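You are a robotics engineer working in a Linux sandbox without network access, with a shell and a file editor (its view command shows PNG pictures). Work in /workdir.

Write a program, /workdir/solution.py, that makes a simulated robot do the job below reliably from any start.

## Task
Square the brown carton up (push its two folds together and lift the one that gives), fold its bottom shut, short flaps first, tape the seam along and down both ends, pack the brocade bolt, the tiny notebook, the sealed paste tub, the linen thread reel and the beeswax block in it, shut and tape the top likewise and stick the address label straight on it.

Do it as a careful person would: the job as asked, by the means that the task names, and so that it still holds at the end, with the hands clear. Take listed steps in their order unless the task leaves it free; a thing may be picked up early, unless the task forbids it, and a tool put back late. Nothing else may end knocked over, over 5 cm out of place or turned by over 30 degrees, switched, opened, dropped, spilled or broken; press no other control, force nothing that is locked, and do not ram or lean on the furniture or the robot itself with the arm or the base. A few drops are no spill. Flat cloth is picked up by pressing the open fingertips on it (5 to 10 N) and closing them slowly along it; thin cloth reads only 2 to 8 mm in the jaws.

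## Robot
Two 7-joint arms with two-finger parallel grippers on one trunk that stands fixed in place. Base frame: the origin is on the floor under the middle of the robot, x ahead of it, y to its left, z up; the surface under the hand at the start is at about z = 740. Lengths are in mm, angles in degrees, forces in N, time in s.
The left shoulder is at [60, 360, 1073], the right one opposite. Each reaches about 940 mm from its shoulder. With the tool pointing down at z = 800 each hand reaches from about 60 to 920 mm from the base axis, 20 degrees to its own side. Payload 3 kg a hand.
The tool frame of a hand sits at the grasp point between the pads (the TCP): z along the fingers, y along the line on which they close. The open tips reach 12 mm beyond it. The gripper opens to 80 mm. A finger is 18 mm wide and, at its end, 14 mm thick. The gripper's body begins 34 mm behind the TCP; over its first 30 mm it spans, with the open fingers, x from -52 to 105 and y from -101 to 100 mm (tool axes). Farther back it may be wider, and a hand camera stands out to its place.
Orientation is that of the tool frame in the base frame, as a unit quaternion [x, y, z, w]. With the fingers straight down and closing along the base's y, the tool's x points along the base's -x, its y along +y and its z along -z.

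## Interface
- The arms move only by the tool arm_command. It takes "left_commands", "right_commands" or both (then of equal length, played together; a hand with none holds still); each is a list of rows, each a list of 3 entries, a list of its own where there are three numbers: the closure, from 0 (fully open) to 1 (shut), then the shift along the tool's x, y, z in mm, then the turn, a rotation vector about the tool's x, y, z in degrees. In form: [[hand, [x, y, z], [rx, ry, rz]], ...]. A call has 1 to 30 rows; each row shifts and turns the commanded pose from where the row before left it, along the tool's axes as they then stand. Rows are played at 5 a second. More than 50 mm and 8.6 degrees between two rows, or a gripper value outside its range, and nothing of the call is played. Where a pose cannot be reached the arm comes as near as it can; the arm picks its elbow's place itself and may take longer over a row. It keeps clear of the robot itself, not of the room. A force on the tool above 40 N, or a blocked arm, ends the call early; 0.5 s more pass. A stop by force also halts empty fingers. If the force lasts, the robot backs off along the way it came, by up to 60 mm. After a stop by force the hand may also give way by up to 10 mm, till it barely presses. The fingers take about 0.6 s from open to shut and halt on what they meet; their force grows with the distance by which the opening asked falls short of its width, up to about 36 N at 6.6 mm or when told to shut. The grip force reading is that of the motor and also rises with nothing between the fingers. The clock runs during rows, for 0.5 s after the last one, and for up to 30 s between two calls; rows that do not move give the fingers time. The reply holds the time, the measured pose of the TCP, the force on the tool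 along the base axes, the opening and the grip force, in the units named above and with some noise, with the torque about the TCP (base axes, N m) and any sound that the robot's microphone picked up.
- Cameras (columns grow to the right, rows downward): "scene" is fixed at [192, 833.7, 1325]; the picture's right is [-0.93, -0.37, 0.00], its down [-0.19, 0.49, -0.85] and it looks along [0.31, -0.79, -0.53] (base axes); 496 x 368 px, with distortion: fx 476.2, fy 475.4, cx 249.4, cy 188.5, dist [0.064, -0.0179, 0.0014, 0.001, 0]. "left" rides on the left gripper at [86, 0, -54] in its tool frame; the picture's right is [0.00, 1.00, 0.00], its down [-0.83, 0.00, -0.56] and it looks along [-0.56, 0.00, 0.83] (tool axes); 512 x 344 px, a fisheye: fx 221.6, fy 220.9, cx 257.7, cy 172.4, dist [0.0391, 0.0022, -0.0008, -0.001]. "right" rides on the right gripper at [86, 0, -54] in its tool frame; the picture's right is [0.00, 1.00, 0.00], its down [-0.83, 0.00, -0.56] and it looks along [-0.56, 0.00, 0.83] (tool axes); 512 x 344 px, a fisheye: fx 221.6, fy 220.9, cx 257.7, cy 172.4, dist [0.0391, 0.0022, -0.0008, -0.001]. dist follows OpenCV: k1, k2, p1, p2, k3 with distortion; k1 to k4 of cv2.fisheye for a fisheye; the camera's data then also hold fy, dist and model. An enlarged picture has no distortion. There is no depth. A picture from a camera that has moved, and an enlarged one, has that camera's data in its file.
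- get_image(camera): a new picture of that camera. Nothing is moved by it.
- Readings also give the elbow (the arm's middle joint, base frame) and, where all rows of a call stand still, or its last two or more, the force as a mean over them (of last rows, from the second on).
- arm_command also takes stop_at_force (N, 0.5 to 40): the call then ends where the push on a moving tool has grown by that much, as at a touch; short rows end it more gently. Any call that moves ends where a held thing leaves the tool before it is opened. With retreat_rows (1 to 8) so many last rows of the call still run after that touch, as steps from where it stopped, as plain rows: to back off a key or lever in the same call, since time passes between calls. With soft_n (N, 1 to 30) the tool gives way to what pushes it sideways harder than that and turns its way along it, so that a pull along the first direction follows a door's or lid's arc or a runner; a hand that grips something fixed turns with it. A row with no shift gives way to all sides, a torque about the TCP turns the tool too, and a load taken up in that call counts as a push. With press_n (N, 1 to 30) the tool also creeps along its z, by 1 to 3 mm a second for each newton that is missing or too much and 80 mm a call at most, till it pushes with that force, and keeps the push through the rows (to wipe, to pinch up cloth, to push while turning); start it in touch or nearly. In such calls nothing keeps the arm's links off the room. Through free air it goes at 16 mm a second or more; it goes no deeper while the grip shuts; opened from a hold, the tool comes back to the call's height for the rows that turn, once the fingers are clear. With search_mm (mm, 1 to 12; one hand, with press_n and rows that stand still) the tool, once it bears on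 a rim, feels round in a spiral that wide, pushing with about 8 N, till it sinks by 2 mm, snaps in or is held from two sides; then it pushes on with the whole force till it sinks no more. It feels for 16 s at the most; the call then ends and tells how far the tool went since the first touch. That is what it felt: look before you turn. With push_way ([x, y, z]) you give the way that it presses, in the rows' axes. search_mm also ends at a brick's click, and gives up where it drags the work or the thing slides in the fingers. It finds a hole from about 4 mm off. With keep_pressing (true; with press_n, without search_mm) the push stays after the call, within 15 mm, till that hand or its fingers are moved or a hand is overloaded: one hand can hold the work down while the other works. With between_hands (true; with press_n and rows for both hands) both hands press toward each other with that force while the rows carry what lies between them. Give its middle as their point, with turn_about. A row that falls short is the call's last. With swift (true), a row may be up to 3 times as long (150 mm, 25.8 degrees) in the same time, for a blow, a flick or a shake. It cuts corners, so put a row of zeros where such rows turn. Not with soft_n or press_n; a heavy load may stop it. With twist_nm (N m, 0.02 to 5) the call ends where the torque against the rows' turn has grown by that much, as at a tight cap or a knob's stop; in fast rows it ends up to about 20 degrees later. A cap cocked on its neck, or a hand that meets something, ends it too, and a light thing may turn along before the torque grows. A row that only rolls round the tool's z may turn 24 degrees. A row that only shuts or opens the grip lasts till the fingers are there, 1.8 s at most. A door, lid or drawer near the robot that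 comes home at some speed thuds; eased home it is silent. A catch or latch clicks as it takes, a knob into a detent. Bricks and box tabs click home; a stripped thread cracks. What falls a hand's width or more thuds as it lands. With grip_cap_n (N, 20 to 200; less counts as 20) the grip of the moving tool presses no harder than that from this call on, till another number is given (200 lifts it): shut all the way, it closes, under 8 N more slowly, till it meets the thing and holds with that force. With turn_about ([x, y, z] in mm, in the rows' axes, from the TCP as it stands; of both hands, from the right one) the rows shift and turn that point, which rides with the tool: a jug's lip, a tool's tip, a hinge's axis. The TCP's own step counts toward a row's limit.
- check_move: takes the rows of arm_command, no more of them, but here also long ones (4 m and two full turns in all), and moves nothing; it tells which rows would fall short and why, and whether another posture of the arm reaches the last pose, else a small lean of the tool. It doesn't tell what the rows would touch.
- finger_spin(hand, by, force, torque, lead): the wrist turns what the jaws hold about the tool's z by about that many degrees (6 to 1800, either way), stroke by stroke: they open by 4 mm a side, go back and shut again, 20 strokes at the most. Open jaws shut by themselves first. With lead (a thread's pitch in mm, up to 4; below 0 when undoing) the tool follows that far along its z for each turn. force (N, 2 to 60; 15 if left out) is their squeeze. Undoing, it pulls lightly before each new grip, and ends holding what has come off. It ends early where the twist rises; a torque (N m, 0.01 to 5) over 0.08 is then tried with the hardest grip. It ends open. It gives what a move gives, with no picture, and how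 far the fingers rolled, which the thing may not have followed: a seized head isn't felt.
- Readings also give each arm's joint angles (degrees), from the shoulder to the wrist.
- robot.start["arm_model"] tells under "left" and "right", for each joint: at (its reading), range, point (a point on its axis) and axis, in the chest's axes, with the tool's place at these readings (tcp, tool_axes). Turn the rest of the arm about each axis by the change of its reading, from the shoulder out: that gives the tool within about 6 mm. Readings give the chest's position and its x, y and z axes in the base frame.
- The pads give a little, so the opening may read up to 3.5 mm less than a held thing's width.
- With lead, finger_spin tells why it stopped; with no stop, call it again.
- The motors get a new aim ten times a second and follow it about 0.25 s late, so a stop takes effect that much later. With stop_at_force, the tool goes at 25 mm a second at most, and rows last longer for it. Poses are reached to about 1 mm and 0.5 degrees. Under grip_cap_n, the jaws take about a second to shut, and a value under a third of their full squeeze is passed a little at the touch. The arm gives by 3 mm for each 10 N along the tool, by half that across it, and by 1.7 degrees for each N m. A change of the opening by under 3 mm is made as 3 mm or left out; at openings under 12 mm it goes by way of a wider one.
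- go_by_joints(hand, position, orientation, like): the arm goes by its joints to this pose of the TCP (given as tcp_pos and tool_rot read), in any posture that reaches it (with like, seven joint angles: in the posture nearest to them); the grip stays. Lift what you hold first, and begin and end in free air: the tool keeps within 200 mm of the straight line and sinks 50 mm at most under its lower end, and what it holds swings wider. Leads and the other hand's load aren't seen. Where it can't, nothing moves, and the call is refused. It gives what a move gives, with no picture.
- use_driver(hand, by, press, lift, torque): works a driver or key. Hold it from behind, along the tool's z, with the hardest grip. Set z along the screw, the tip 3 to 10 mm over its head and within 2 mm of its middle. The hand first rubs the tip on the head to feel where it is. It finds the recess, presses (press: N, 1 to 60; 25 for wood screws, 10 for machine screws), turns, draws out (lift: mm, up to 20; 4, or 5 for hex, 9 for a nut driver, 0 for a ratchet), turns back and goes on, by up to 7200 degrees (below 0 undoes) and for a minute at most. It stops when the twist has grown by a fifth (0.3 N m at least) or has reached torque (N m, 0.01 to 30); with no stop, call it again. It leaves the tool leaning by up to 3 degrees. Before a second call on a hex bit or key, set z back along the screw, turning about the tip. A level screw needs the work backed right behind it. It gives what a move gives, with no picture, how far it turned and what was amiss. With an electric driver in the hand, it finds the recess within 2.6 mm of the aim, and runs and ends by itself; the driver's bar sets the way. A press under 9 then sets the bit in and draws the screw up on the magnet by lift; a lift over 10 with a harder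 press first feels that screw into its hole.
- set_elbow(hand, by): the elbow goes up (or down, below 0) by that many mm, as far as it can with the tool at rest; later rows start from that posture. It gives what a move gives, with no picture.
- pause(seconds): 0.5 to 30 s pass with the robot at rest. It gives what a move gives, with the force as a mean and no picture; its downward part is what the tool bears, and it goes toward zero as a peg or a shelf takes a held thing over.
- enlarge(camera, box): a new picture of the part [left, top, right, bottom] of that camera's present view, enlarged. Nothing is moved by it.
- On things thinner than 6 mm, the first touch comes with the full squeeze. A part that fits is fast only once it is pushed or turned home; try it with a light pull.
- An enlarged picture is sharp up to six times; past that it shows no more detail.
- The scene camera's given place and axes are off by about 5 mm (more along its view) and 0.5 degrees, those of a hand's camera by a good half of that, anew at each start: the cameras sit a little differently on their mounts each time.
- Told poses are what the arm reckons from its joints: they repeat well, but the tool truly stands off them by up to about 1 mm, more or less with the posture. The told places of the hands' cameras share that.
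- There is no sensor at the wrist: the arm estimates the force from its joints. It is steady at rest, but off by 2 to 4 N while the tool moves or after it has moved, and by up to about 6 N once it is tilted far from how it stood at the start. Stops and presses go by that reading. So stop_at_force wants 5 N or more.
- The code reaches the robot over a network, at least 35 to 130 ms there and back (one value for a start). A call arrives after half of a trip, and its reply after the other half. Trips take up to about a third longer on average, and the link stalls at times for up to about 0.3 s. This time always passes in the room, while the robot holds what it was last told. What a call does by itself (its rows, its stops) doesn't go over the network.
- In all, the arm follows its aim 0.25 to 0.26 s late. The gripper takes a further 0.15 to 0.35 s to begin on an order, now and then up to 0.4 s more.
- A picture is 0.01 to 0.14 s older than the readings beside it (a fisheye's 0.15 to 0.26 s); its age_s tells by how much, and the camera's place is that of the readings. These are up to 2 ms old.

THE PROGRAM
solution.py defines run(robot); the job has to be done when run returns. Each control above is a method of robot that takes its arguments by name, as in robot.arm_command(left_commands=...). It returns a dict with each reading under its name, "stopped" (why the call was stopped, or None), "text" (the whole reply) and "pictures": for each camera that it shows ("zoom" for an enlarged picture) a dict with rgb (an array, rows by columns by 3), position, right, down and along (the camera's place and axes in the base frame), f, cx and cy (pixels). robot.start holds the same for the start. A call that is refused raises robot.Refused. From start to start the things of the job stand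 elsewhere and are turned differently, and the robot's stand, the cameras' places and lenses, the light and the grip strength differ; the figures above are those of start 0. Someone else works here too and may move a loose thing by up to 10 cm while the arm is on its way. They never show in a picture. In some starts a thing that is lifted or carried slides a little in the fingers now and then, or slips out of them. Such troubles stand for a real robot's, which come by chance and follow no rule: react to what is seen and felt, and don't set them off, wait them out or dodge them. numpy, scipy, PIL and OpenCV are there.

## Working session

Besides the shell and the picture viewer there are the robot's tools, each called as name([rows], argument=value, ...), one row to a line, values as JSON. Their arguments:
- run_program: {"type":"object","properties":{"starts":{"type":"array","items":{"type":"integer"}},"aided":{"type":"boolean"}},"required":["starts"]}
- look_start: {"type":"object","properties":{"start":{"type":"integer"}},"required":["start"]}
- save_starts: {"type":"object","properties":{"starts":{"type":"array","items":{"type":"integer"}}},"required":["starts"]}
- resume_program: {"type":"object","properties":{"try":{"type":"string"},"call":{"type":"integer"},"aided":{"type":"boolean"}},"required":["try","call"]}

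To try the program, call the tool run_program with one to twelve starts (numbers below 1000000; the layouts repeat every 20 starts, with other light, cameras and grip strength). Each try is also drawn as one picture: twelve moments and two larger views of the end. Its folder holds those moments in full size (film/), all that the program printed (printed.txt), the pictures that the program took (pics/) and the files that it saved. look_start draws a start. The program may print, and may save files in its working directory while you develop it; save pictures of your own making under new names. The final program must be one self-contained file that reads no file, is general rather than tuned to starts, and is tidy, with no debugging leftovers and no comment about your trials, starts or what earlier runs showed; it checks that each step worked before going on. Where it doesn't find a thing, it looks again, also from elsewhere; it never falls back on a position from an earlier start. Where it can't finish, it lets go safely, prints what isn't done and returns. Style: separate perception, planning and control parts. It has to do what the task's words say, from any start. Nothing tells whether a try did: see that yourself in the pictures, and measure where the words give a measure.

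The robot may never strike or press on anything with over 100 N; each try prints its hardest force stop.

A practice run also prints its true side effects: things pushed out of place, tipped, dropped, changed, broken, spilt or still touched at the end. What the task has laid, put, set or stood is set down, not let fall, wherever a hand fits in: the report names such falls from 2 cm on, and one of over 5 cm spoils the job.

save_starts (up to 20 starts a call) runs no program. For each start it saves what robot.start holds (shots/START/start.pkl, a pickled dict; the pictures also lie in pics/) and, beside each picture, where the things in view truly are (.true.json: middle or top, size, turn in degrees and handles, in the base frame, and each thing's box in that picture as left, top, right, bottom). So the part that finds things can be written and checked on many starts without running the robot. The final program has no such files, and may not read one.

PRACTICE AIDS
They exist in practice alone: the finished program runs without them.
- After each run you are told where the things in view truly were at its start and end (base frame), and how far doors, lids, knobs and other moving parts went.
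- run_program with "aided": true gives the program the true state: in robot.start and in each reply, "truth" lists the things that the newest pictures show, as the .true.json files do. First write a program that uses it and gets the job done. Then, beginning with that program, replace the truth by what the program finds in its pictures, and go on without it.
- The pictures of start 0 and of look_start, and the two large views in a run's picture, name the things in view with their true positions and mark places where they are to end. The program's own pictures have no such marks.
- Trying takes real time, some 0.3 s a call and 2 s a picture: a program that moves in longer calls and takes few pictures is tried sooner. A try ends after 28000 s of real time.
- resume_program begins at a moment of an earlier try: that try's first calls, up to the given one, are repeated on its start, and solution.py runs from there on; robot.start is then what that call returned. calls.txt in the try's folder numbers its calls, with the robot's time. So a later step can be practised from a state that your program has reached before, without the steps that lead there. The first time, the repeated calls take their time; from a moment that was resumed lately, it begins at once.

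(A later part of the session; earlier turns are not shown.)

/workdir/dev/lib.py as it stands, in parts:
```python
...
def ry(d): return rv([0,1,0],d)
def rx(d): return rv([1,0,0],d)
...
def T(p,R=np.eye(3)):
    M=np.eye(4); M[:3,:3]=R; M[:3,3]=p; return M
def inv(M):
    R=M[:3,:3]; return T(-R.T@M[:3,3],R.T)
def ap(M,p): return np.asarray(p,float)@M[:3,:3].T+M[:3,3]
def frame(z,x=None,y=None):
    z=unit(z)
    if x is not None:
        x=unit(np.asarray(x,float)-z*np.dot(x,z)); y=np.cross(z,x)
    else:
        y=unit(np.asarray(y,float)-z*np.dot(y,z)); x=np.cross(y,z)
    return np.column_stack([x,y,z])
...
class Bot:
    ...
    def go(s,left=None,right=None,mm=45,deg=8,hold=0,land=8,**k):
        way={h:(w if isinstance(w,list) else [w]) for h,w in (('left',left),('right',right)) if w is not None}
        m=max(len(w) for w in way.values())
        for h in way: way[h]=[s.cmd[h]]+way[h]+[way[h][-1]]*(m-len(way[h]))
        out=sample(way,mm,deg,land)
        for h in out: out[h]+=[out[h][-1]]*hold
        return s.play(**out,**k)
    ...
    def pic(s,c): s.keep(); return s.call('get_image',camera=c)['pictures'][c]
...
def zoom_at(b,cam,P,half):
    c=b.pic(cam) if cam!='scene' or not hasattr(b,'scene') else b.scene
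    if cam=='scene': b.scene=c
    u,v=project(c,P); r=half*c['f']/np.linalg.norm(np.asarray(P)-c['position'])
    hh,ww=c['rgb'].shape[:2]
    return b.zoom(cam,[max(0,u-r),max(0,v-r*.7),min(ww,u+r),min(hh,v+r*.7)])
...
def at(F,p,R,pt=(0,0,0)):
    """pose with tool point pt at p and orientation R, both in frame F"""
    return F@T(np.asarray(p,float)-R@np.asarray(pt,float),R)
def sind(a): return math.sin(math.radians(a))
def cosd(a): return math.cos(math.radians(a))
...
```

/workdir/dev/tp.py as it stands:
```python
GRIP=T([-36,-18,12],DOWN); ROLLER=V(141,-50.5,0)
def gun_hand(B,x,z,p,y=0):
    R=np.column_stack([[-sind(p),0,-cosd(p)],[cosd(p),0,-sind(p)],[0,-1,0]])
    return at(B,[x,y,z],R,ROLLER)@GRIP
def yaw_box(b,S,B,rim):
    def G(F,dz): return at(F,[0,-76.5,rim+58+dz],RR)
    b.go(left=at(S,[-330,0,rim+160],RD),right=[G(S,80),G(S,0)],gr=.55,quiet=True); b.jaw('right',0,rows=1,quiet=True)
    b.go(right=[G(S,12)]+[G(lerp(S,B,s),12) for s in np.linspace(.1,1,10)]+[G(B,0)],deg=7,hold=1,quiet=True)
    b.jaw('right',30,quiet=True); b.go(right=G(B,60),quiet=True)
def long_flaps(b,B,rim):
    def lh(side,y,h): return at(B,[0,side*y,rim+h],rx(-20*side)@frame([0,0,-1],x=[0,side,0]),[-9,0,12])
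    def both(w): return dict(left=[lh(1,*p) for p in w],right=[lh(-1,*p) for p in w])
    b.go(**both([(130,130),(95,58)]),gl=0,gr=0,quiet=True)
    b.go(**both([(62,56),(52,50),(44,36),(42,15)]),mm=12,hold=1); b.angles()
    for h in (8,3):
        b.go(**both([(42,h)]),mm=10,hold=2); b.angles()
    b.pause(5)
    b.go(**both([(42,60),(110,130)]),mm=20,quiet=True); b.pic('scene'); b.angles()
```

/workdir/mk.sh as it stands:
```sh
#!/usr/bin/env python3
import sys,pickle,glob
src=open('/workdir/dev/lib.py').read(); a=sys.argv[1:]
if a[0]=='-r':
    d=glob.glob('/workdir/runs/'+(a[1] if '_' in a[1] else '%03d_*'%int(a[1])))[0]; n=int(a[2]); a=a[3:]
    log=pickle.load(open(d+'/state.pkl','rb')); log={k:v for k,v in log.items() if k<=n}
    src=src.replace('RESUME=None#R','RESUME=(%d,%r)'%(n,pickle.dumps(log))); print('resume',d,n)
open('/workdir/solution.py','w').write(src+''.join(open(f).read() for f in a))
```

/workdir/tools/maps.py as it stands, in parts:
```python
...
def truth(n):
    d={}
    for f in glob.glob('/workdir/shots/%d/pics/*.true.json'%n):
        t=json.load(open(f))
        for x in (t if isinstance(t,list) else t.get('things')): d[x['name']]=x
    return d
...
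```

View /tmp/m.png

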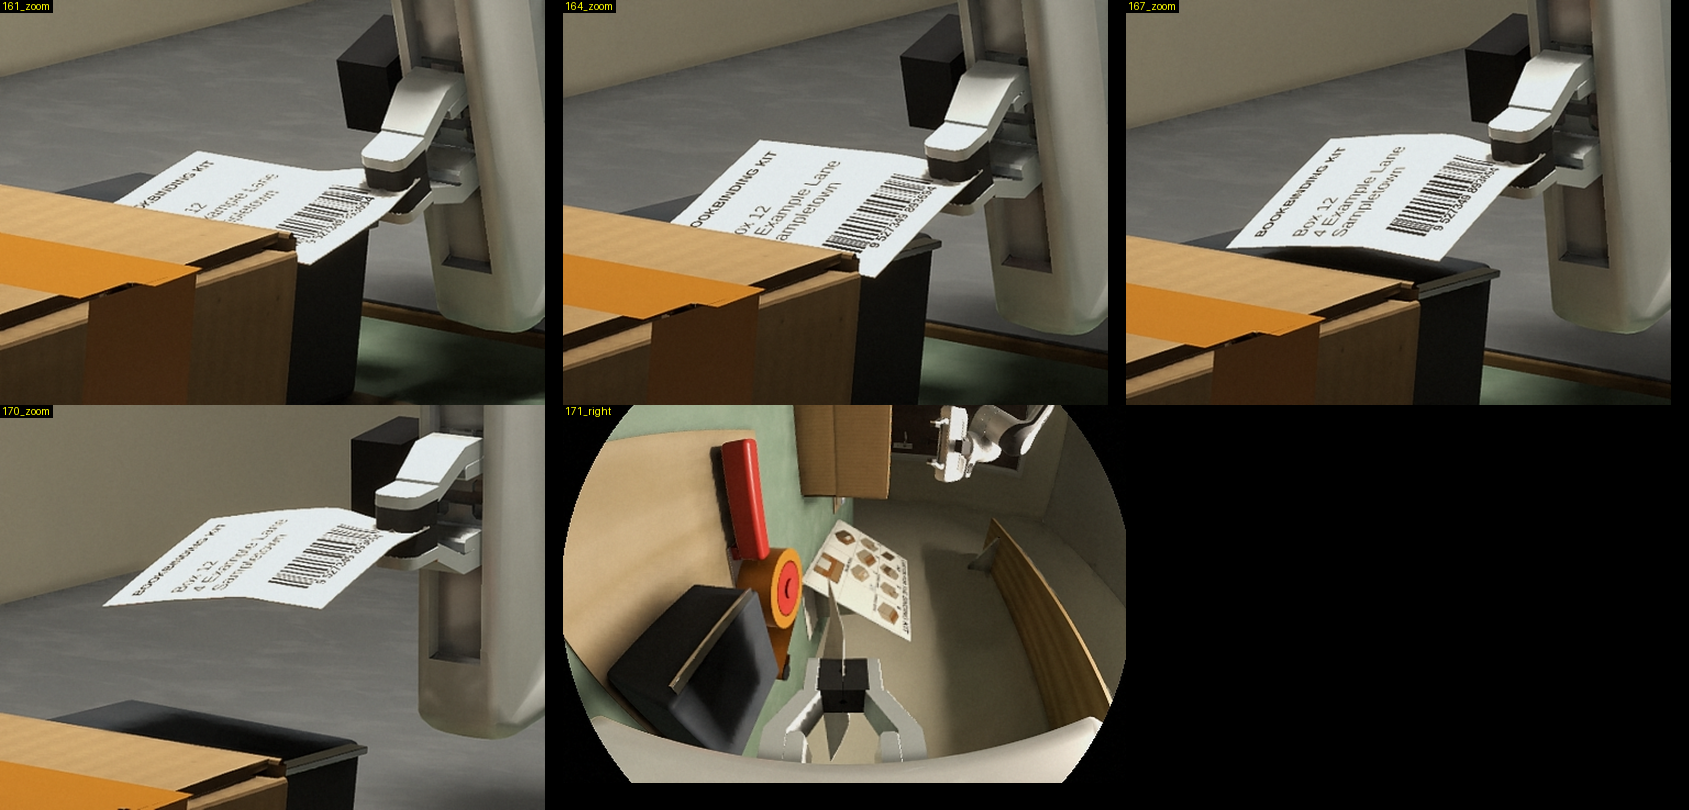

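```bash
cd /workdir
cat > dev/e24.py <<'E'
def lab(b):
    b.pic('scene'); t=b.truth['address label']; print('     label',ap(inv(b.mem['B']),t['centre']),t['yaw'],t['tilt'],t['foot_top_z'],'' if t['n']==b.n else '?')
def main(b):
    B=T([515,62.5,740]); b.mem['B']=B; top=178.5
    def P(al,ro,dz,dy=0): return at(B,[-41,-70+dy,top+dz],ry(-ro)@frame([0,cosd(al),-sind(al)],y=[0,0,1]),[0,0,6])
    def F(x,y,h): return at(B,[x,y,top+h],rx(-12)@frame([0,0,-1],x=[0,1,0]),[9,0,12])
    Z=lambda: zoom_at(b,'scene',ap(B,[0,-40,top+10]),100)
    b.go(right=[T([0,0,100])@b.cmd['right'],P(5,15,80),P(5,15,45)],left=F(30,150,150),gl=1,hold=3); lab(b); Z()
    b.go(right=P(5,15,22),mm=6,hold=2); lab(b); Z()
    b.go(right=P(5,0,18),mm=6,deg=4,hold=2); lab(b); Z()
    b.go(left=[F(25,-20,60),F(25,-20,20)],quiet=True); b.go(left=F(25,-20,-3),mm=6,hold=2); lab(b); Z()
    b.go(right=P(5,0,22),gr=1-14/80,hold=3); lab(b); Z()
    b.go(right=P(5,0,22,-40),mm=6,hold=1); lab(b); Z()
    b.go(right=P(5,0,80,-150),left=[F(25,-20,60),F(30,150,150)],hold=1); lab(b); Z()
E
./mk.sh -r 041_start8 133 dev/kin.py dev/sq.py dev/tp.py dev/e24.py
```

```text
resume /workdir/runs/041_start8 133
```

resume_program(try="041_start8", call=133, aided=true)

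```text
start 8: the program ran to its end; ended at 240 s after 23 calls; force stops 0; side effects: none; picture: runs/042_start8/film.png
truly, at the start (base frame, mm): brown carton middle [559.0, 103.0, 742.0], turned -85.0 degrees; brocade bolt middle [663.0, 420.0, 758.0], turned -89.0 degrees; brown carton inside top [514.0, 99.0, 818.0], turned -85.0 degrees; tiny notebook middle [707.0, 324.0, 755.0], turned -95.0 degrees; sealed paste tub middle [602.0, 326.0, 765.0], turned -91.0 degrees; linen thread reel middle [496.0, 323.0, 765.0], turned -91.0 degrees; beeswax block middle [523.0, 418.0, 756.0], turned -83.0 degrees; address label middle [614.0, -414.0, 821.0], turned -95.0 degrees; brown carton back bottom flap middle [482.0, -54.0, 751.0], turned to 0.0 degrees (shut 90.0, open 0.0); brown carton right bottom flap middle [489.0, -89.0, 744.0], turned to -0.0 degrees (shut 90.0, open 0.0); brown carton back wall middle [571.0, -47.0, 751.0], turned to 178.0 degrees (shut 90.0, open 0.0); goods board middle [597.0, 376.0, 743.0], turned -91.0 degrees; brown carton front bottom flap middle [470.0, 96.0, 742.0], turned to 0.0 degrees (shut 90.0, open 0.0); brown carton back top flap middle [659.0, -40.0, 751.0], turned to 0.0 degrees (shut 90.0, open 0.0); brown carton left bottom flap middle [471.0, 131.0, 748.0], turned to 0.0 degrees (shut 90.0, open 0.0); brown carton left wall middle [556.0, 138.0, 748.0], turned to 2.0 degrees (shut 90.0, open 0.0)
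truly, at the end (base frame, mm): brown carton middle [513.0, -15.0, 866.0], turned 0.0 degrees; brocade bolt middle [663.0, 420.0, 758.0], turned -89.0 degrees; brown carton inside top [512.0, 62.0, 911.0], turned 0.0 degrees; tiny notebook middle [707.0, 324.0, 755.0], turned -95.0 degrees; sealed paste tub middle [602.0, 326.0, 765.0], turned -91.0 degrees; linen thread reel middle [496.0, 323.0, 765.0], turned -91.0 degrees; beeswax block middle [523.0, 418.0, 756.0], turned -83.0 degrees; address label middle [515.0, 23.0, 919.0], turned -91.0 degrees; brown carton back bottom flap middle [518.0, 101.0, 917.0], turned to 90.4 degrees (shut 90.0, open 0.0); brown carton front bottom flap middle [512.0, 24.0, 917.0], turned to 90.4 degrees (shut 90.0, open 0.0); brown carton back wall middle [518.0, 139.0, 866.0], turned to 92.6 degrees (shut 90.0, open 0.0); brown carton left bottom flap middle [442.0, 60.0, 911.0], turned to 94.0 degrees (shut 90.0, open 0.0); brown carton front top flap middle [513.0, -14.0, 778.0], turned to 0.4 degrees (shut 90.0, open 0.0); brown carton left wall middle [404.0, 62.0, 866.0], turned to 87.4 degrees (shut 90.0, open 0.0); brown carton right wall middle [627.0, 63.0, 866.0], turned to 87.4 degrees (shut 90.0, open 0.0); red tape gun middle [639.0, -264.0, 775.0], turned -5.0 degrees
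truly, parts that move: brown carton back bottom flap turns from 90 (shut) to 0 (open) degrees: 0 at the start, 0 to 90.4 on the way, 90.4 at the end; brown carton right bottom flap turns from 90 (shut) to 0 (open) degrees: -0 at the start, -0 to -0 on the way, -0 at the end; brown carton back wall turns from 90 (shut) to 0 (open) degrees: 178 at the start, 92.6 to 178 on the way, 92.6 at the end; brown carton front bottom flap turns from 90 (shut) to 0 (open) degrees: 0 at the start, 0 to 90.4 on the way, 90.4 at the end; brown carton back top flap turns from 90 (shut) to 0 (open) degrees: 0 at the start, 0 to 0 on the way, 0 at the end; brown carton left bottom flap turns from 90 (shut) to 0 (open) degrees: 0 at the start, 0 to 94 on the way, 94 at the end; brown carton left wall turns from 90 (shut) to 0 (open) degrees: 2 at the start, 2 to 87.4 on the way, 87.4 at the end; brown carton right wall turns from 90 (shut) to 0 (open) degrees: 87.4 at the start, 87.4 to 87.4 on the way, 87.4 at the end
#134  t=224 |L e(-0 2 0) F(-0 1 1) o0.0 |R e(1 1 -0) F(-0 -2 -1) o0.3
     label [  3.  -39.5 221. ] -95.0 16 [945.0, 977.0] 
#138  t=226 |L e(-0 2 0) F(-0 1 1) o0.0 |R e(1 1 -0) F(1 -1 1) o0.3
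     label [  3.  -39.5 198. ] -95.0 16 [922.0, 954.0] 
#141  t=228 |L e(-0 2 0) F(-1 1 1) o0.0 |R e(0 1 -1) F(2 -0 0) o0.3
     label [  1.  -37.5 189. ] -90.0 12 [918.0, 939.0] 
#145  t=232 |L e(-0 0 4) F(-3 1 10) o0.0 |R e(1 0 -1) F(2 1 -1) o0.3
     label [  0.  -38.5 190. ] -90.0 22 [918.0, 941.0] 
#148  t=234 |L e(-0 0 4) F(-1 0 8) o0.0 |R e(0 0 -0) F(0 -0 0) o13.9
     label [  1.  -38.5 189. ] -91.0 15 [918.0, 940.0] 
#151  t=236 |L e(-0 0 4) F(-1 0 8) o0.0 |R e(1 1 0) F(2 2 -0) o14.3
     label [  0.  -39.5 182. ] -91.0 7 [918.0, 925.0] 
#154  t=240 |L e(-1 1 -1) F(0 -0 1) o0.0 |R e(1 1 -0) F(2 -0 -2) o14.3
     label [  0.  -39.5 179. ] -91.0 2 [918.0, 920.0] 
real 81 s, began at 9374
```

```bash
cd /workdir && ls && cat dev/lib.py
```

```text
__pycache__
dev
mk.sh
pics
runs
shots
solution.py
start0
tools
import math, time, pickle
import numpy as np
import cv2
from scipy.spatial.transform import Rotation as Rot

def rv(axis, deg):
    a=np.asarray(axis,float); return Rot.from_rotvec(a/np.linalg.norm(a)*math.radians(deg)).as_matrix()
def rz(d): return rv([0,0,1],d)
def ry(d): return rv([0,1,0],d)
def rx(d): return rv([1,0,0],d)
def V(*a): return np.array(a,float)
def unit(v): v=np.asarray(v,float); return v/np.linalg.norm(v)
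DOWN=np.diag([-1.,1.,-1.])
def T(p,R=np.eye(3)):
    M=np.eye(4); M[:3,:3]=R; M[:3,3]=p; return M
def inv(M):
    R=M[:3,:3]; return T(-R.T@M[:3,3],R.T)
def ap(M,p): return np.asarray(p,float)@M[:3,:3].T+M[:3,3]
def frame(z,x=None,y=None):
    z=unit(z)
    if x is not None:
        x=unit(np.asarray(x,float)-z*np.dot(x,z)); y=np.cross(z,x)
    else:
        y=unit(np.asarray(y,float)-z*np.dot(y,z)); x=np.cross(y,z)
    return np.column_stack([x,y,z])
def rvec(R): return np.degrees(Rot.from_matrix(R).as_rotvec())
def lerp(A,B,s):
    return T(A[:3,3]+(B[:3,3]-A[:3,3])*s, A[:3,:3]@Rot.from_rotvec(np.radians(rvec(A[:3,:3].T@B[:3,:3]))*s).as_matrix())
def nsteps(A,B,mm,deg):
    return max(1,math.ceil(np.linalg.norm(B[:3,3]-A[:3,3])/mm-1e-6),math.ceil(np.linalg.norm(rvec(A[:3,:3].T@B[:3,:3]))/deg-1e-6))
np.set_printoptions(precision=1,suppress=True,linewidth=200)
H=('left','right')
RESUME=None#R
def sample(way,mm,deg,land=8,acc=14):
    ws=list(way.values()); m=len(ws[0])-1
    D=[np.array([w[i+1][:3,3]-w[i][:3,3] for w in ws]) for i in range(m)]
    L=[max(np.linalg.norm(D[i],axis=1).max(),max(np.linalg.norm(rvec(w[i][:3,:3].T@w[i+1][:3,:3])) for w in ws)*mm/deg,1e-3) for i in range(m)]
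    v=[acc]+[min(mm,acc/max(1e-3,np.linalg.norm(D[i+1]/L[i+1]-D[i]/L[i],axis=1).max())) for i in range(m-1)]+[land]
    for i in range(m-1,0,-1): v[i]=min(v[i],math.sqrt(v[i+1]**2+2*acc*L[i]))
    out={h:[] for h in way}
    for i in range(m):
        x=np.linspace(0,L[i],41); c=(x[1:]+x[:-1])/2
        sp=np.minimum(mm,np.minimum(np.sqrt(v[i]**2+2*acc*c),np.sqrt((v[i+1]*.5)**2+2*acc*.6*(L[i]-c)) if i==m-1 else np.sqrt(v[i+1]**2+2*acc*(L[i]-c))))
        t=np.concatenate([[0],np.cumsum(np.diff(x)/sp)]); n=max(1,math.ceil(t[-1]-1e-3))
        for f in np.interp(np.arange(1,n+1)/n*t[-1],t,x)/L[i]:
            for h,w in way.items(): out[h].append(lerp(w[i],w[i+1],f))
    return out
class Bot:
    def __init__(s,robot):
        s.r=robot; s.last=robot.start; s.truth={}; s.cmd={}; s.grip={}; s.n=0
        s.note(robot.start)
        for h in H:
            s.cmd[h]=s.pose(h); o=s.last[h+'_opening']
            s.grip[h]=0.0 if o>78 else 1.0
        s.strict=True; s.log={}; s.mem={}; s.t0=time.time()
        if RESUME:
            s.n,s.log=RESUME[0],pickle.loads(RESUME[1]); cmd,grip,mem=s.log[s.n]
            s.cmd={h:np.array(v) for h,v in cmd.items()}; s.grip=dict(grip); s.mem=pickle.loads(mem)
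            for t in s.truth.values(): t['n']=s.n
    def keep(s):
        s.log[s.n]=({h:v.tolist() for h,v in s.cmd.items()},dict(s.grip),pickle.dumps(s.mem))
    def note(s,r):
        if 'left_tcp_pos' in r: s.last=r
        if 'truth' in r:
            tr=r['truth']
            if isinstance(tr,dict): tr=tr.get('things',tr)
            for t in tr:
                t=dict(t); t['n']=getattr(s,'n',0); s.truth[t['name']]=t
        return r
    def call(s,name,**k):
        s.n+=1
        return s.note(getattr(s.r,name)(**k))
    def pose(s,h): return T(s.last[h+'_tcp_pos'],Rot.from_quat(s.last[h+'_tool_rot']).as_matrix())
    def force(s,h): return np.array(s.last[h+'_force'])
    def show(s,tag=''):
        o='#%d %s t=%.0f'%(s.n,tag,s.last['clock'])
        for h in H:
            o+=' |%s e(%.0f %.0f %.0f) F(%.0f %.0f %.0f) o%.1f'%(h[0].upper(),*(s.pose(h)[:3,3]-s.cmd[h][:3,3]),*s.force(h),s.last[h+'_opening'])
            if h in getattr(s,'torq',''): o+=' M(%.2f %.2f %.2f) r(%.1f %.1f %.1f)'%(*s.last[h+'_torque'],*rvec(s.pose(h)[:3,:3]@s.cmd[h][:3,:3].T))
        if s.last.get('stopped'): o+=' STOP:'+str(s.last['stopped'])
        print(o+s.odd())
    def odd(s):
        o=[l for l in s.last['text'].split('\n') if l.strip() and l.split(':')[0] not in s.last or l.lower().startswith(('sound','heard'))]
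        o=[l for l in o if not l.startswith(('truth','pictures','Picture'))]
        return (' >> '+' / '.join(o)[:330]) if o else ''
    def play(s,left=None,right=None,gl=None,gr=None,tag='',quiet=False,**opt):
        paths={h:list(p) for h,p in (('left',left),('right',right)) if p is not None}
        n=max(len(p) for p in paths.values())
        g={'left':gl,'right':gr}
        for h in paths:
            paths[h]+= [paths[h][-1]]*(n-len(paths[h]))
            if g[h] is None: g[h]=s.grip[h]
            if np.isscalar(g[h]): g[h]=[g[h]]*n
        for i in range(0,n,30):
            k={}; s.keep()
            for h,p in paths.items():
                rows=[]; A=s.cmd[h]
                for j in range(i,min(n,i+30)):
                    D=inv(A)@p[j]; rows.append([float(g[h][j]),D[:3,3].tolist(),rvec(D[:3,:3]).tolist()]); A=p[j]
                k[h+'_commands']=rows; s.cmd[h]=A; s.grip[h]=float(rows[-1][0])
            r=s.call('arm_command',**k,**opt)
            off=[h for h in paths if np.linalg.norm(s.pose(h)[:3,3]-s.cmd[h][:3,3])>5+.5*np.linalg.norm(s.force(h)) and not opt and not r['stopped']]
            if not quiet or r['stopped'] or off or s.odd(): s.show(tag)
            for h in off: print('   short',h,np.round(r[h+'_joint angles'])); s.cmd[h]=s.pose(h)
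            if s.strict and (off or r['stopped'] and 'stop_at_force' not in opt): raise SystemExit
            if r['stopped'] or 'press_n' in opt or 'soft_n' in opt:
                for h in paths: s.cmd[h]=s.pose(h)
                if r['stopped']: return r
        return r
    def go(s,left=None,right=None,mm=45,deg=8,hold=0,land=8,**k):
        way={h:(w if isinstance(w,list) else [w]) for h,w in (('left',left),('right',right)) if w is not None}
        m=max(len(w) for w in way.values())
        for h in way: way[h]=[s.cmd[h]]+way[h]+[way[h][-1]]*(m-len(way[h]))
        out=sample(way,mm,deg,land)
        for h in out: out[h]+=[out[h][-1]]*hold
        return s.play(**out,**k)
    def joints(s,h,P,like=None):
        s.keep()
        if like is None:
            A=Arm(s.r.start,h); like=A.follow(V(0,10,0,120,0,70,0),[P])[0]
        r=s.call('go_by_joints',hand=h,position=P[:3,3].tolist(),orientation=Rot.from_matrix(P[:3,:3]).as_quat().tolist(),like=[float(a) for a in like])
        s.cmd[h]=P; s.show('joints'); print('   ',np.round(like),np.round(r[h+'_joint angles'])); return r
    def jaw(s,h,mm,rows=1,**k):
        return s.play(**{h:[s.cmd[h]]*rows,'g'+h[0]:min(1,max(0,1-mm/80))},**k)
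    def pic(s,c): s.keep(); return s.call('get_image',camera=c)['pictures'][c]
    def zoom(s,c,box): s.keep(); return s.call('enlarge',camera=c,box=[int(b) for b in box])['pictures']['zoom']
    def pause(s,t,tag=''):
        s.keep(); r=s.call('pause',seconds=t); s.show(tag); return r
    def angles(s):
        c=s.truth.get('brown carton',{})
        print('     ',' '.join('%s=%.0f%s'%(''.join(w[0] for w in n.split()[2:4]),t['now'],'' if t['n']>=s.n else '?') for n,t in sorted(s.truth.items()) if 'moves' in t and n[13:] not in ('back wall',)), c.get('centre'),c.get('yaw'),c.get('tilt'))
def project(c,P):
    d=np.asarray(P,float)-c['position']; x,y,z=d@c['right'],d@c['down'],d@c['along']
    k=c.get('dist'); m=c.get('model')
    if m=='fisheye':
        r=np.hypot(x,y)+1e-9; th=np.arctan2(r,z); td=th*(1+k[0]*th**2+k[1]*th**4+k[2]*th**6+k[3]*th**8); a,b=x/r*td,y/r*td
    else:
        a,b=x/z,y/z
        if k is not None:
            r2=a*a+b*b; g=1+k[0]*r2+k[1]*r2**2+k[4]*r2**3
            a,b=a*g+2*k[2]*a*b+k[3]*(r2+2*a*a), b*g+k[2]*(r2+2*b*b)+2*k[3]*a*b
    return np.stack([c['f']*a+c['cx'],c.get('fy',c['f'])*b+c['cy']],-1)
def zoom_at(b,cam,P,half):
    c=b.pic(cam) if cam!='scene' or not hasattr(b,'scene') else b.scene
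    if cam=='scene': b.scene=c
    u,v=project(c,P); r=half*c['f']/np.linalg.norm(np.asarray(P)-c['position'])
    hh,ww=c['rgb'].shape[:2]
    return b.zoom(cam,[max(0,u-r),max(0,v-r*.7),min(ww,u+r),min(hh,v+r*.7)])
CAM=T([86,0,-54],np.column_stack([[0,1,0],[-0.8278,0,-0.561],[-0.561,0,0.8278]]))
def look_pose(target,dist,direction,xhint,off=15):
    """tool pose whose camera sees target along direction, `off` degrees above the picture's middle"""
    d=unit(direction); R=frame(d,x=xhint)@ry(34.1-off)
    return T(np.asarray(target)-d*dist-R@CAM[:3,3],R)
def carton_frame(b):
    t=b.truth['brown carton']; return T([t['centre'][0],t['centre'][1],740],rz(t['yaw']))

def at(F,p,R,pt=(0,0,0)):
    """pose with tool point pt at p and orientation R, both in frame F"""
    return F@T(np.asarray(p,float)-R@np.asarray(pt,float),R)
def sind(a): return math.sin(math.radians(a))
def cosd(a): return math.cos(math.radians(a))
def run(robot):
    b=Bot(robot)
    try: main(b)
    except SystemExit: pass
    except Exception:
        import traceback; print(traceback.format_exc()[-900:])
    b.keep(); pickle.dump(b.log,open('state.pkl','wb')); print('real %.0f s, began at %.0f'%(time.time()-b.t0,b.t0%10000))
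```

```bash
cd /workdir && cat dev/sq.py dev/tp.py dev/kin.py mk.sh
```

```text
import os
START=int(os.getcwd().split('start')[-1])
RL=frame([0,0,-1],x=[-1,0,0]); RR=frame([0,0,-1],x=[1,0,0]); RD=frame([0,0,-1],x=[0,-1,0])
def wall(b): return max((t for n,t in b.truth.items() if n in('brown carton left wall','brown carton right wall')),key=lambda t:t['n'])['now']
def square(b,over=130,mid=70):
    C=carton_frame(b)
    def L(d,z=1.5): return at(C,[-110+d,0,z+3],RL,[-9,0,9])
    def Rr(a,d,dz=2.5):
        P=V(110+150*cosd(a)+3*sind(a),0,3+150*sind(a)-3*cosd(a)); dg=unit(P-V(-110,0,0))
        return at(C,P-d*dg+V(0,0,dz),RR,[-9,0,9])
    b.go(left=[L(-15,100),L(-8,4),L(-3)],right=[Rr(2,-15,100),Rr(2,-8,5),Rr(2,-3)],gl=1,gr=1,hold=1,quiet=True)
    b.go(left=[L(d) for d in (2.5,2.5,11,11,7,5,4,4,4)],right=[Rr(a,d) for a,d in ((2,2.5),(5.5,2.5),(5.5,11),(11,11),(16,7),(20,5),(26,4),(32,4),(38,4))],mm=8,quiet=True)
    if wall(b)<10: print('not open'); return None
    b.go(left=L(0),right=[Rr(a,d) for a,d in ((28,2),(18,0),(12,-8))],quiet=True)
    a0=wall(b)
    def Lb(a):
        p=ry(-max(0,a-49))@V(43,0,54.5)-V(43,0,54.5); return L(p[0],1.5+p[2])
    def Vh(a,d,dz): return at(C,[110+150*cosd(a)+3*sind(a)-d,0,6+150*sind(a)+dz],ry(12)@RD,[0,-40,-5])
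    b.go(right=[Vh(a0,-8,70),Vh(a0,-8,3)],gr=0,quiet=True)
    A=list(range(20,101,5))
    b.go(left=[L(0)]+[Lb(a) for a in A],right=[Vh(a0,2,3)]+[Vh(a,2,np.interp(a,[40,60],[3,-1])) for a in A],hold=1); b.angles()
    if wall(b)<90: return None
    def O(a): return Vh(a,2,-1)
    b.go(left=[T(C[:3,0]*-25+V(0,0,25))@b.cmd['left'],at(C,[-330,0,250],RL)],quiet=True)
    b.go(right=[O(a) for a in range(105,over+1,5)],hold=25,quiet=True)
    b.go(right=[O(a) for a in range(over-5,89,-5)]+[T(C[:3,0]*30+V(0,0,8))@O(90),T(C[:3,0]*60+V(0,0,60))@O(90)],hold=2,mm=25,quiet=True); b.pic('scene'); b.angles()
    return C
def gun_frame(b):
    t=b.truth['red tape gun']; return T([t['centre'][0],t['centre'][1],775],rz(t['yaw']))
def roll(b,F0,h0,F1,h1,lift,off,psi,gap=30,tilt=75,sq=4):
    """F: table frames under the box centre (x along length); h centre heights; top goes toward +y"""
    def B(s,dz=0): return lerp(F0,F1,s)@T([0,0,h0+(h1-h0)*s+dz],rx(-90*s))
    def hand(side,k,d,up=0):
        return T([0,0,up])@at(k,[side*(113-d),off[0],off[1]],rx(psi)@ry(tilt*side)@(RL if side>0 else RR),[9,0,12])
    def both(ks): return dict(left=[hand(-1,*k) for k in ks],right=[hand(1,*k) for k in ks])
    g=1-gap/80
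    b.go(**{h:[at(F0,[side*230,0,310],ry(45*side)@RD),hand(side,B(0),-60,130),hand(side,B(0),-28)] for h,side in zip(H,(-1,1))},gl=g,gr=g,hold=1,quiet=True)
    b.go(**both([(B(0),sq)]),mm=10,hold=2); b.pic('scene'); b.angles()
    b.go(**both([(B(0,lift*.5),sq),(B(.3,lift),sq),(B(.7,lift*.7),sq),(B(1,20),sq)]),hold=1,mm=30,deg=7); b.pic('scene'); b.angles()
    b.go(**both([(B(1,0),sq)]),mm=20,hold=1)
    b.go(**both([(B(1),-15,0),(B(1),-60,20),(B(1),-100,150)]),quiet=True); b.pic('scene'); b.angles()
    b.go(**{h:[at(F1,[side*230,0,330],ry(45*side)@RD)] for h,side in zip(H,(-1,1))},quiet=True)
def short_flaps(b,S,rim):
    def hand(side,x,h): return at(S,[side*x,-15,rim+h],RD,[0,0,12])
    def both(w): return dict(left=[hand(-1,*p) for p in w],right=[hand(1,*p) for p in w])
    b.go(**both([(195,110),(185,52)]),gl=0,gr=0,hold=1,quiet=True)
    b.go(**both([(165,52),(135,48),(119,35)]),mm=12,hold=1); b.pic('scene'); b.angles()
    for h in (5,-10,-20,-28):
        b.go(**both([(119,h)]),mm=12,hold=2); b.angles()
        if b.force('left')[2]>24: break
    b.go(**both([(119,110)]),mm=25,hold=1,quiet=True); b.pic('scene'); b.angles()
GRIP=T([-36,-18,12],DOWN); ROLLER=V(141,-50.5,0)
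def gun_hand(B,x,z,p,y=0):
    R=np.column_stack([[-sind(p),0,-cosd(p)],[cosd(p),0,-sind(p)],[0,-1,0]])
    return at(B,[x,y,z],R,ROLLER)@GRIP
def yaw_box(b,S,B,rim):
    def G(F,dz): return at(F,[0,-76.5,rim+58+dz],RR)
    b.go(left=at(S,[-330,0,rim+160],RD),right=[G(S,80),G(S,0)],gr=.55,quiet=True); b.jaw('right',0,rows=1,quiet=True)
    b.go(right=[G(S,12)]+[G(lerp(S,B,s),12) for s in np.linspace(.1,1,10)]+[G(B,0)],deg=7,hold=1,quiet=True)
    b.jaw('right',30,quiet=True); b.go(right=G(B,60),quiet=True)
def long_flaps(b,B,rim):
    def lh(side,y,h): return at(B,[0,side*y,rim+h],rx(-20*side)@frame([0,0,-1],x=[0,side,0]),[-9,0,12])
    def both(w): return dict(left=[lh(1,*p) for p in w],right=[lh(-1,*p) for p in w])
    b.go(**both([(130,130),(95,58)]),gl=0,gr=0,quiet=True)
    b.go(**both([(62,56),(52,50),(44,36),(42,15)]),mm=12,hold=1); b.angles()
    for h in (8,3):
        b.go(**both([(42,h)]),mm=10,hold=2); b.angles()
    b.pause(5)
    b.go(**both([(42,60),(110,130)]),mm=20,quiet=True); b.pic('scene'); b.angles()

class Arm:
    def __init__(s,start,h):
        m=start['arm_model'][h]; C=T(start['chest position'],np.array(start['chest axes']).T)
        s.q0=np.array(m['at']); s.lo,s.hi=np.array(m['range']).T
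        s.p=ap(C,m['point']); s.a=np.array(m['axis'])@C[:3,:3].T; s.a/=np.linalg.norm(s.a,axis=1)[:,None]
        R=Rot.from_matrix(np.array(m['tool_axes']).T).as_matrix()
        s.T0=C@T(m['tcp'],R)
        s.K=np.array([[[0,-a[2],a[1]],[a[2],0,-a[0]],[-a[1],a[0],0]] for a in s.a]); s.K2=s.K@s.K
    def fk(s,q):
        d=np.radians(q-s.q0); Rs=np.eye(3)+np.sin(d)[:,None,None]*s.K+(1-np.cos(d))[:,None,None]*s.K2
        R=np.eye(3); t=np.zeros(3); P=np.zeros((7,3)); A=np.zeros((7,3))
        for i in range(7):
            P[i]=R@s.p[i]+t; A[i]=R@s.a[i]; t=t+R@(s.p[i]-Rs[i]@s.p[i]); R=R@Rs[i]
        return T(t,R)@s.T0,P,A
    def ik(s,G,q,it=25,pull=.05):
        q=np.array(q,float); mid=(s.lo+s.hi)/2; half=(s.hi-s.lo)/2
        for k in range(it):
            M,P,A=s.fk(q)
            e=np.concatenate([(G[:3,3]-M[:3,3])/300,Rot.from_matrix(G[:3,:3]@M[:3,:3].T).as_rotvec()])
            if k>3 and np.abs(e).max()<1e-3: break
            J=np.vstack([np.cross(A,M[:3,3]-P).T/300,A.T])
            x=(q-mid)/half; w=1/(1+ (np.abs(x)/.9)**12*3)
            Jw=J*w; Ji=(Jw.T@np.linalg.inv(Jw@Jw.T+1e-4*np.eye(6)))*w[:,None]
            n=-pull*x**5*(k<3)*3; dq=Ji@(e-J@n)+n
            q=np.clip(q+np.degrees(dq/max(1,np.abs(dq).max()/.25)),s.lo,s.hi)
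        M,P,A=s.fk(q)
        return q,np.linalg.norm(G[:3,3]-M[:3,3])+5*np.linalg.norm(rvec(G[:3,:3]@M[:3,:3].T))
    def follow(s,q,way):
        """worst error and least margin to the joint limits along poses"""
        A=s.fk(np.array(q,float))[0]; err=0; mar=(999,0)
        for B in way:
            n=nsteps(A,B,50,10)
            for i in range(1,n+1):
                q,e=s.ik(lerp(A,B,i/n),q); err=max(err,e); m=np.minimum(q-s.lo,s.hi-q); mar=min(mar,(m.min(),int(m.argmin())+1))
            A=B
        return q,err,mar
#!/usr/bin/env python3
import sys,pickle,glob
src=open('/workdir/dev/lib.py').read(); a=sys.argv[1:]
if a[0]=='-r':
    d=glob.glob('/workdir/runs/'+(a[1] if '_' in a[1] else '%03d_*'%int(a[1])))[0]; n=int(a[2]); a=a[3:]
    log=pickle.load(open(d+'/state.pkl','rb')); log={k:v for k,v in log.items() if k<=n}
    src=src.replace('RESUME=None#R','RESUME=(%d,%r)'%(n,pickle.dumps(log))); print('resume',d,n)
open('/workdir/solution.py','w').write(src+''.join(open(f).read() for f in a))
```

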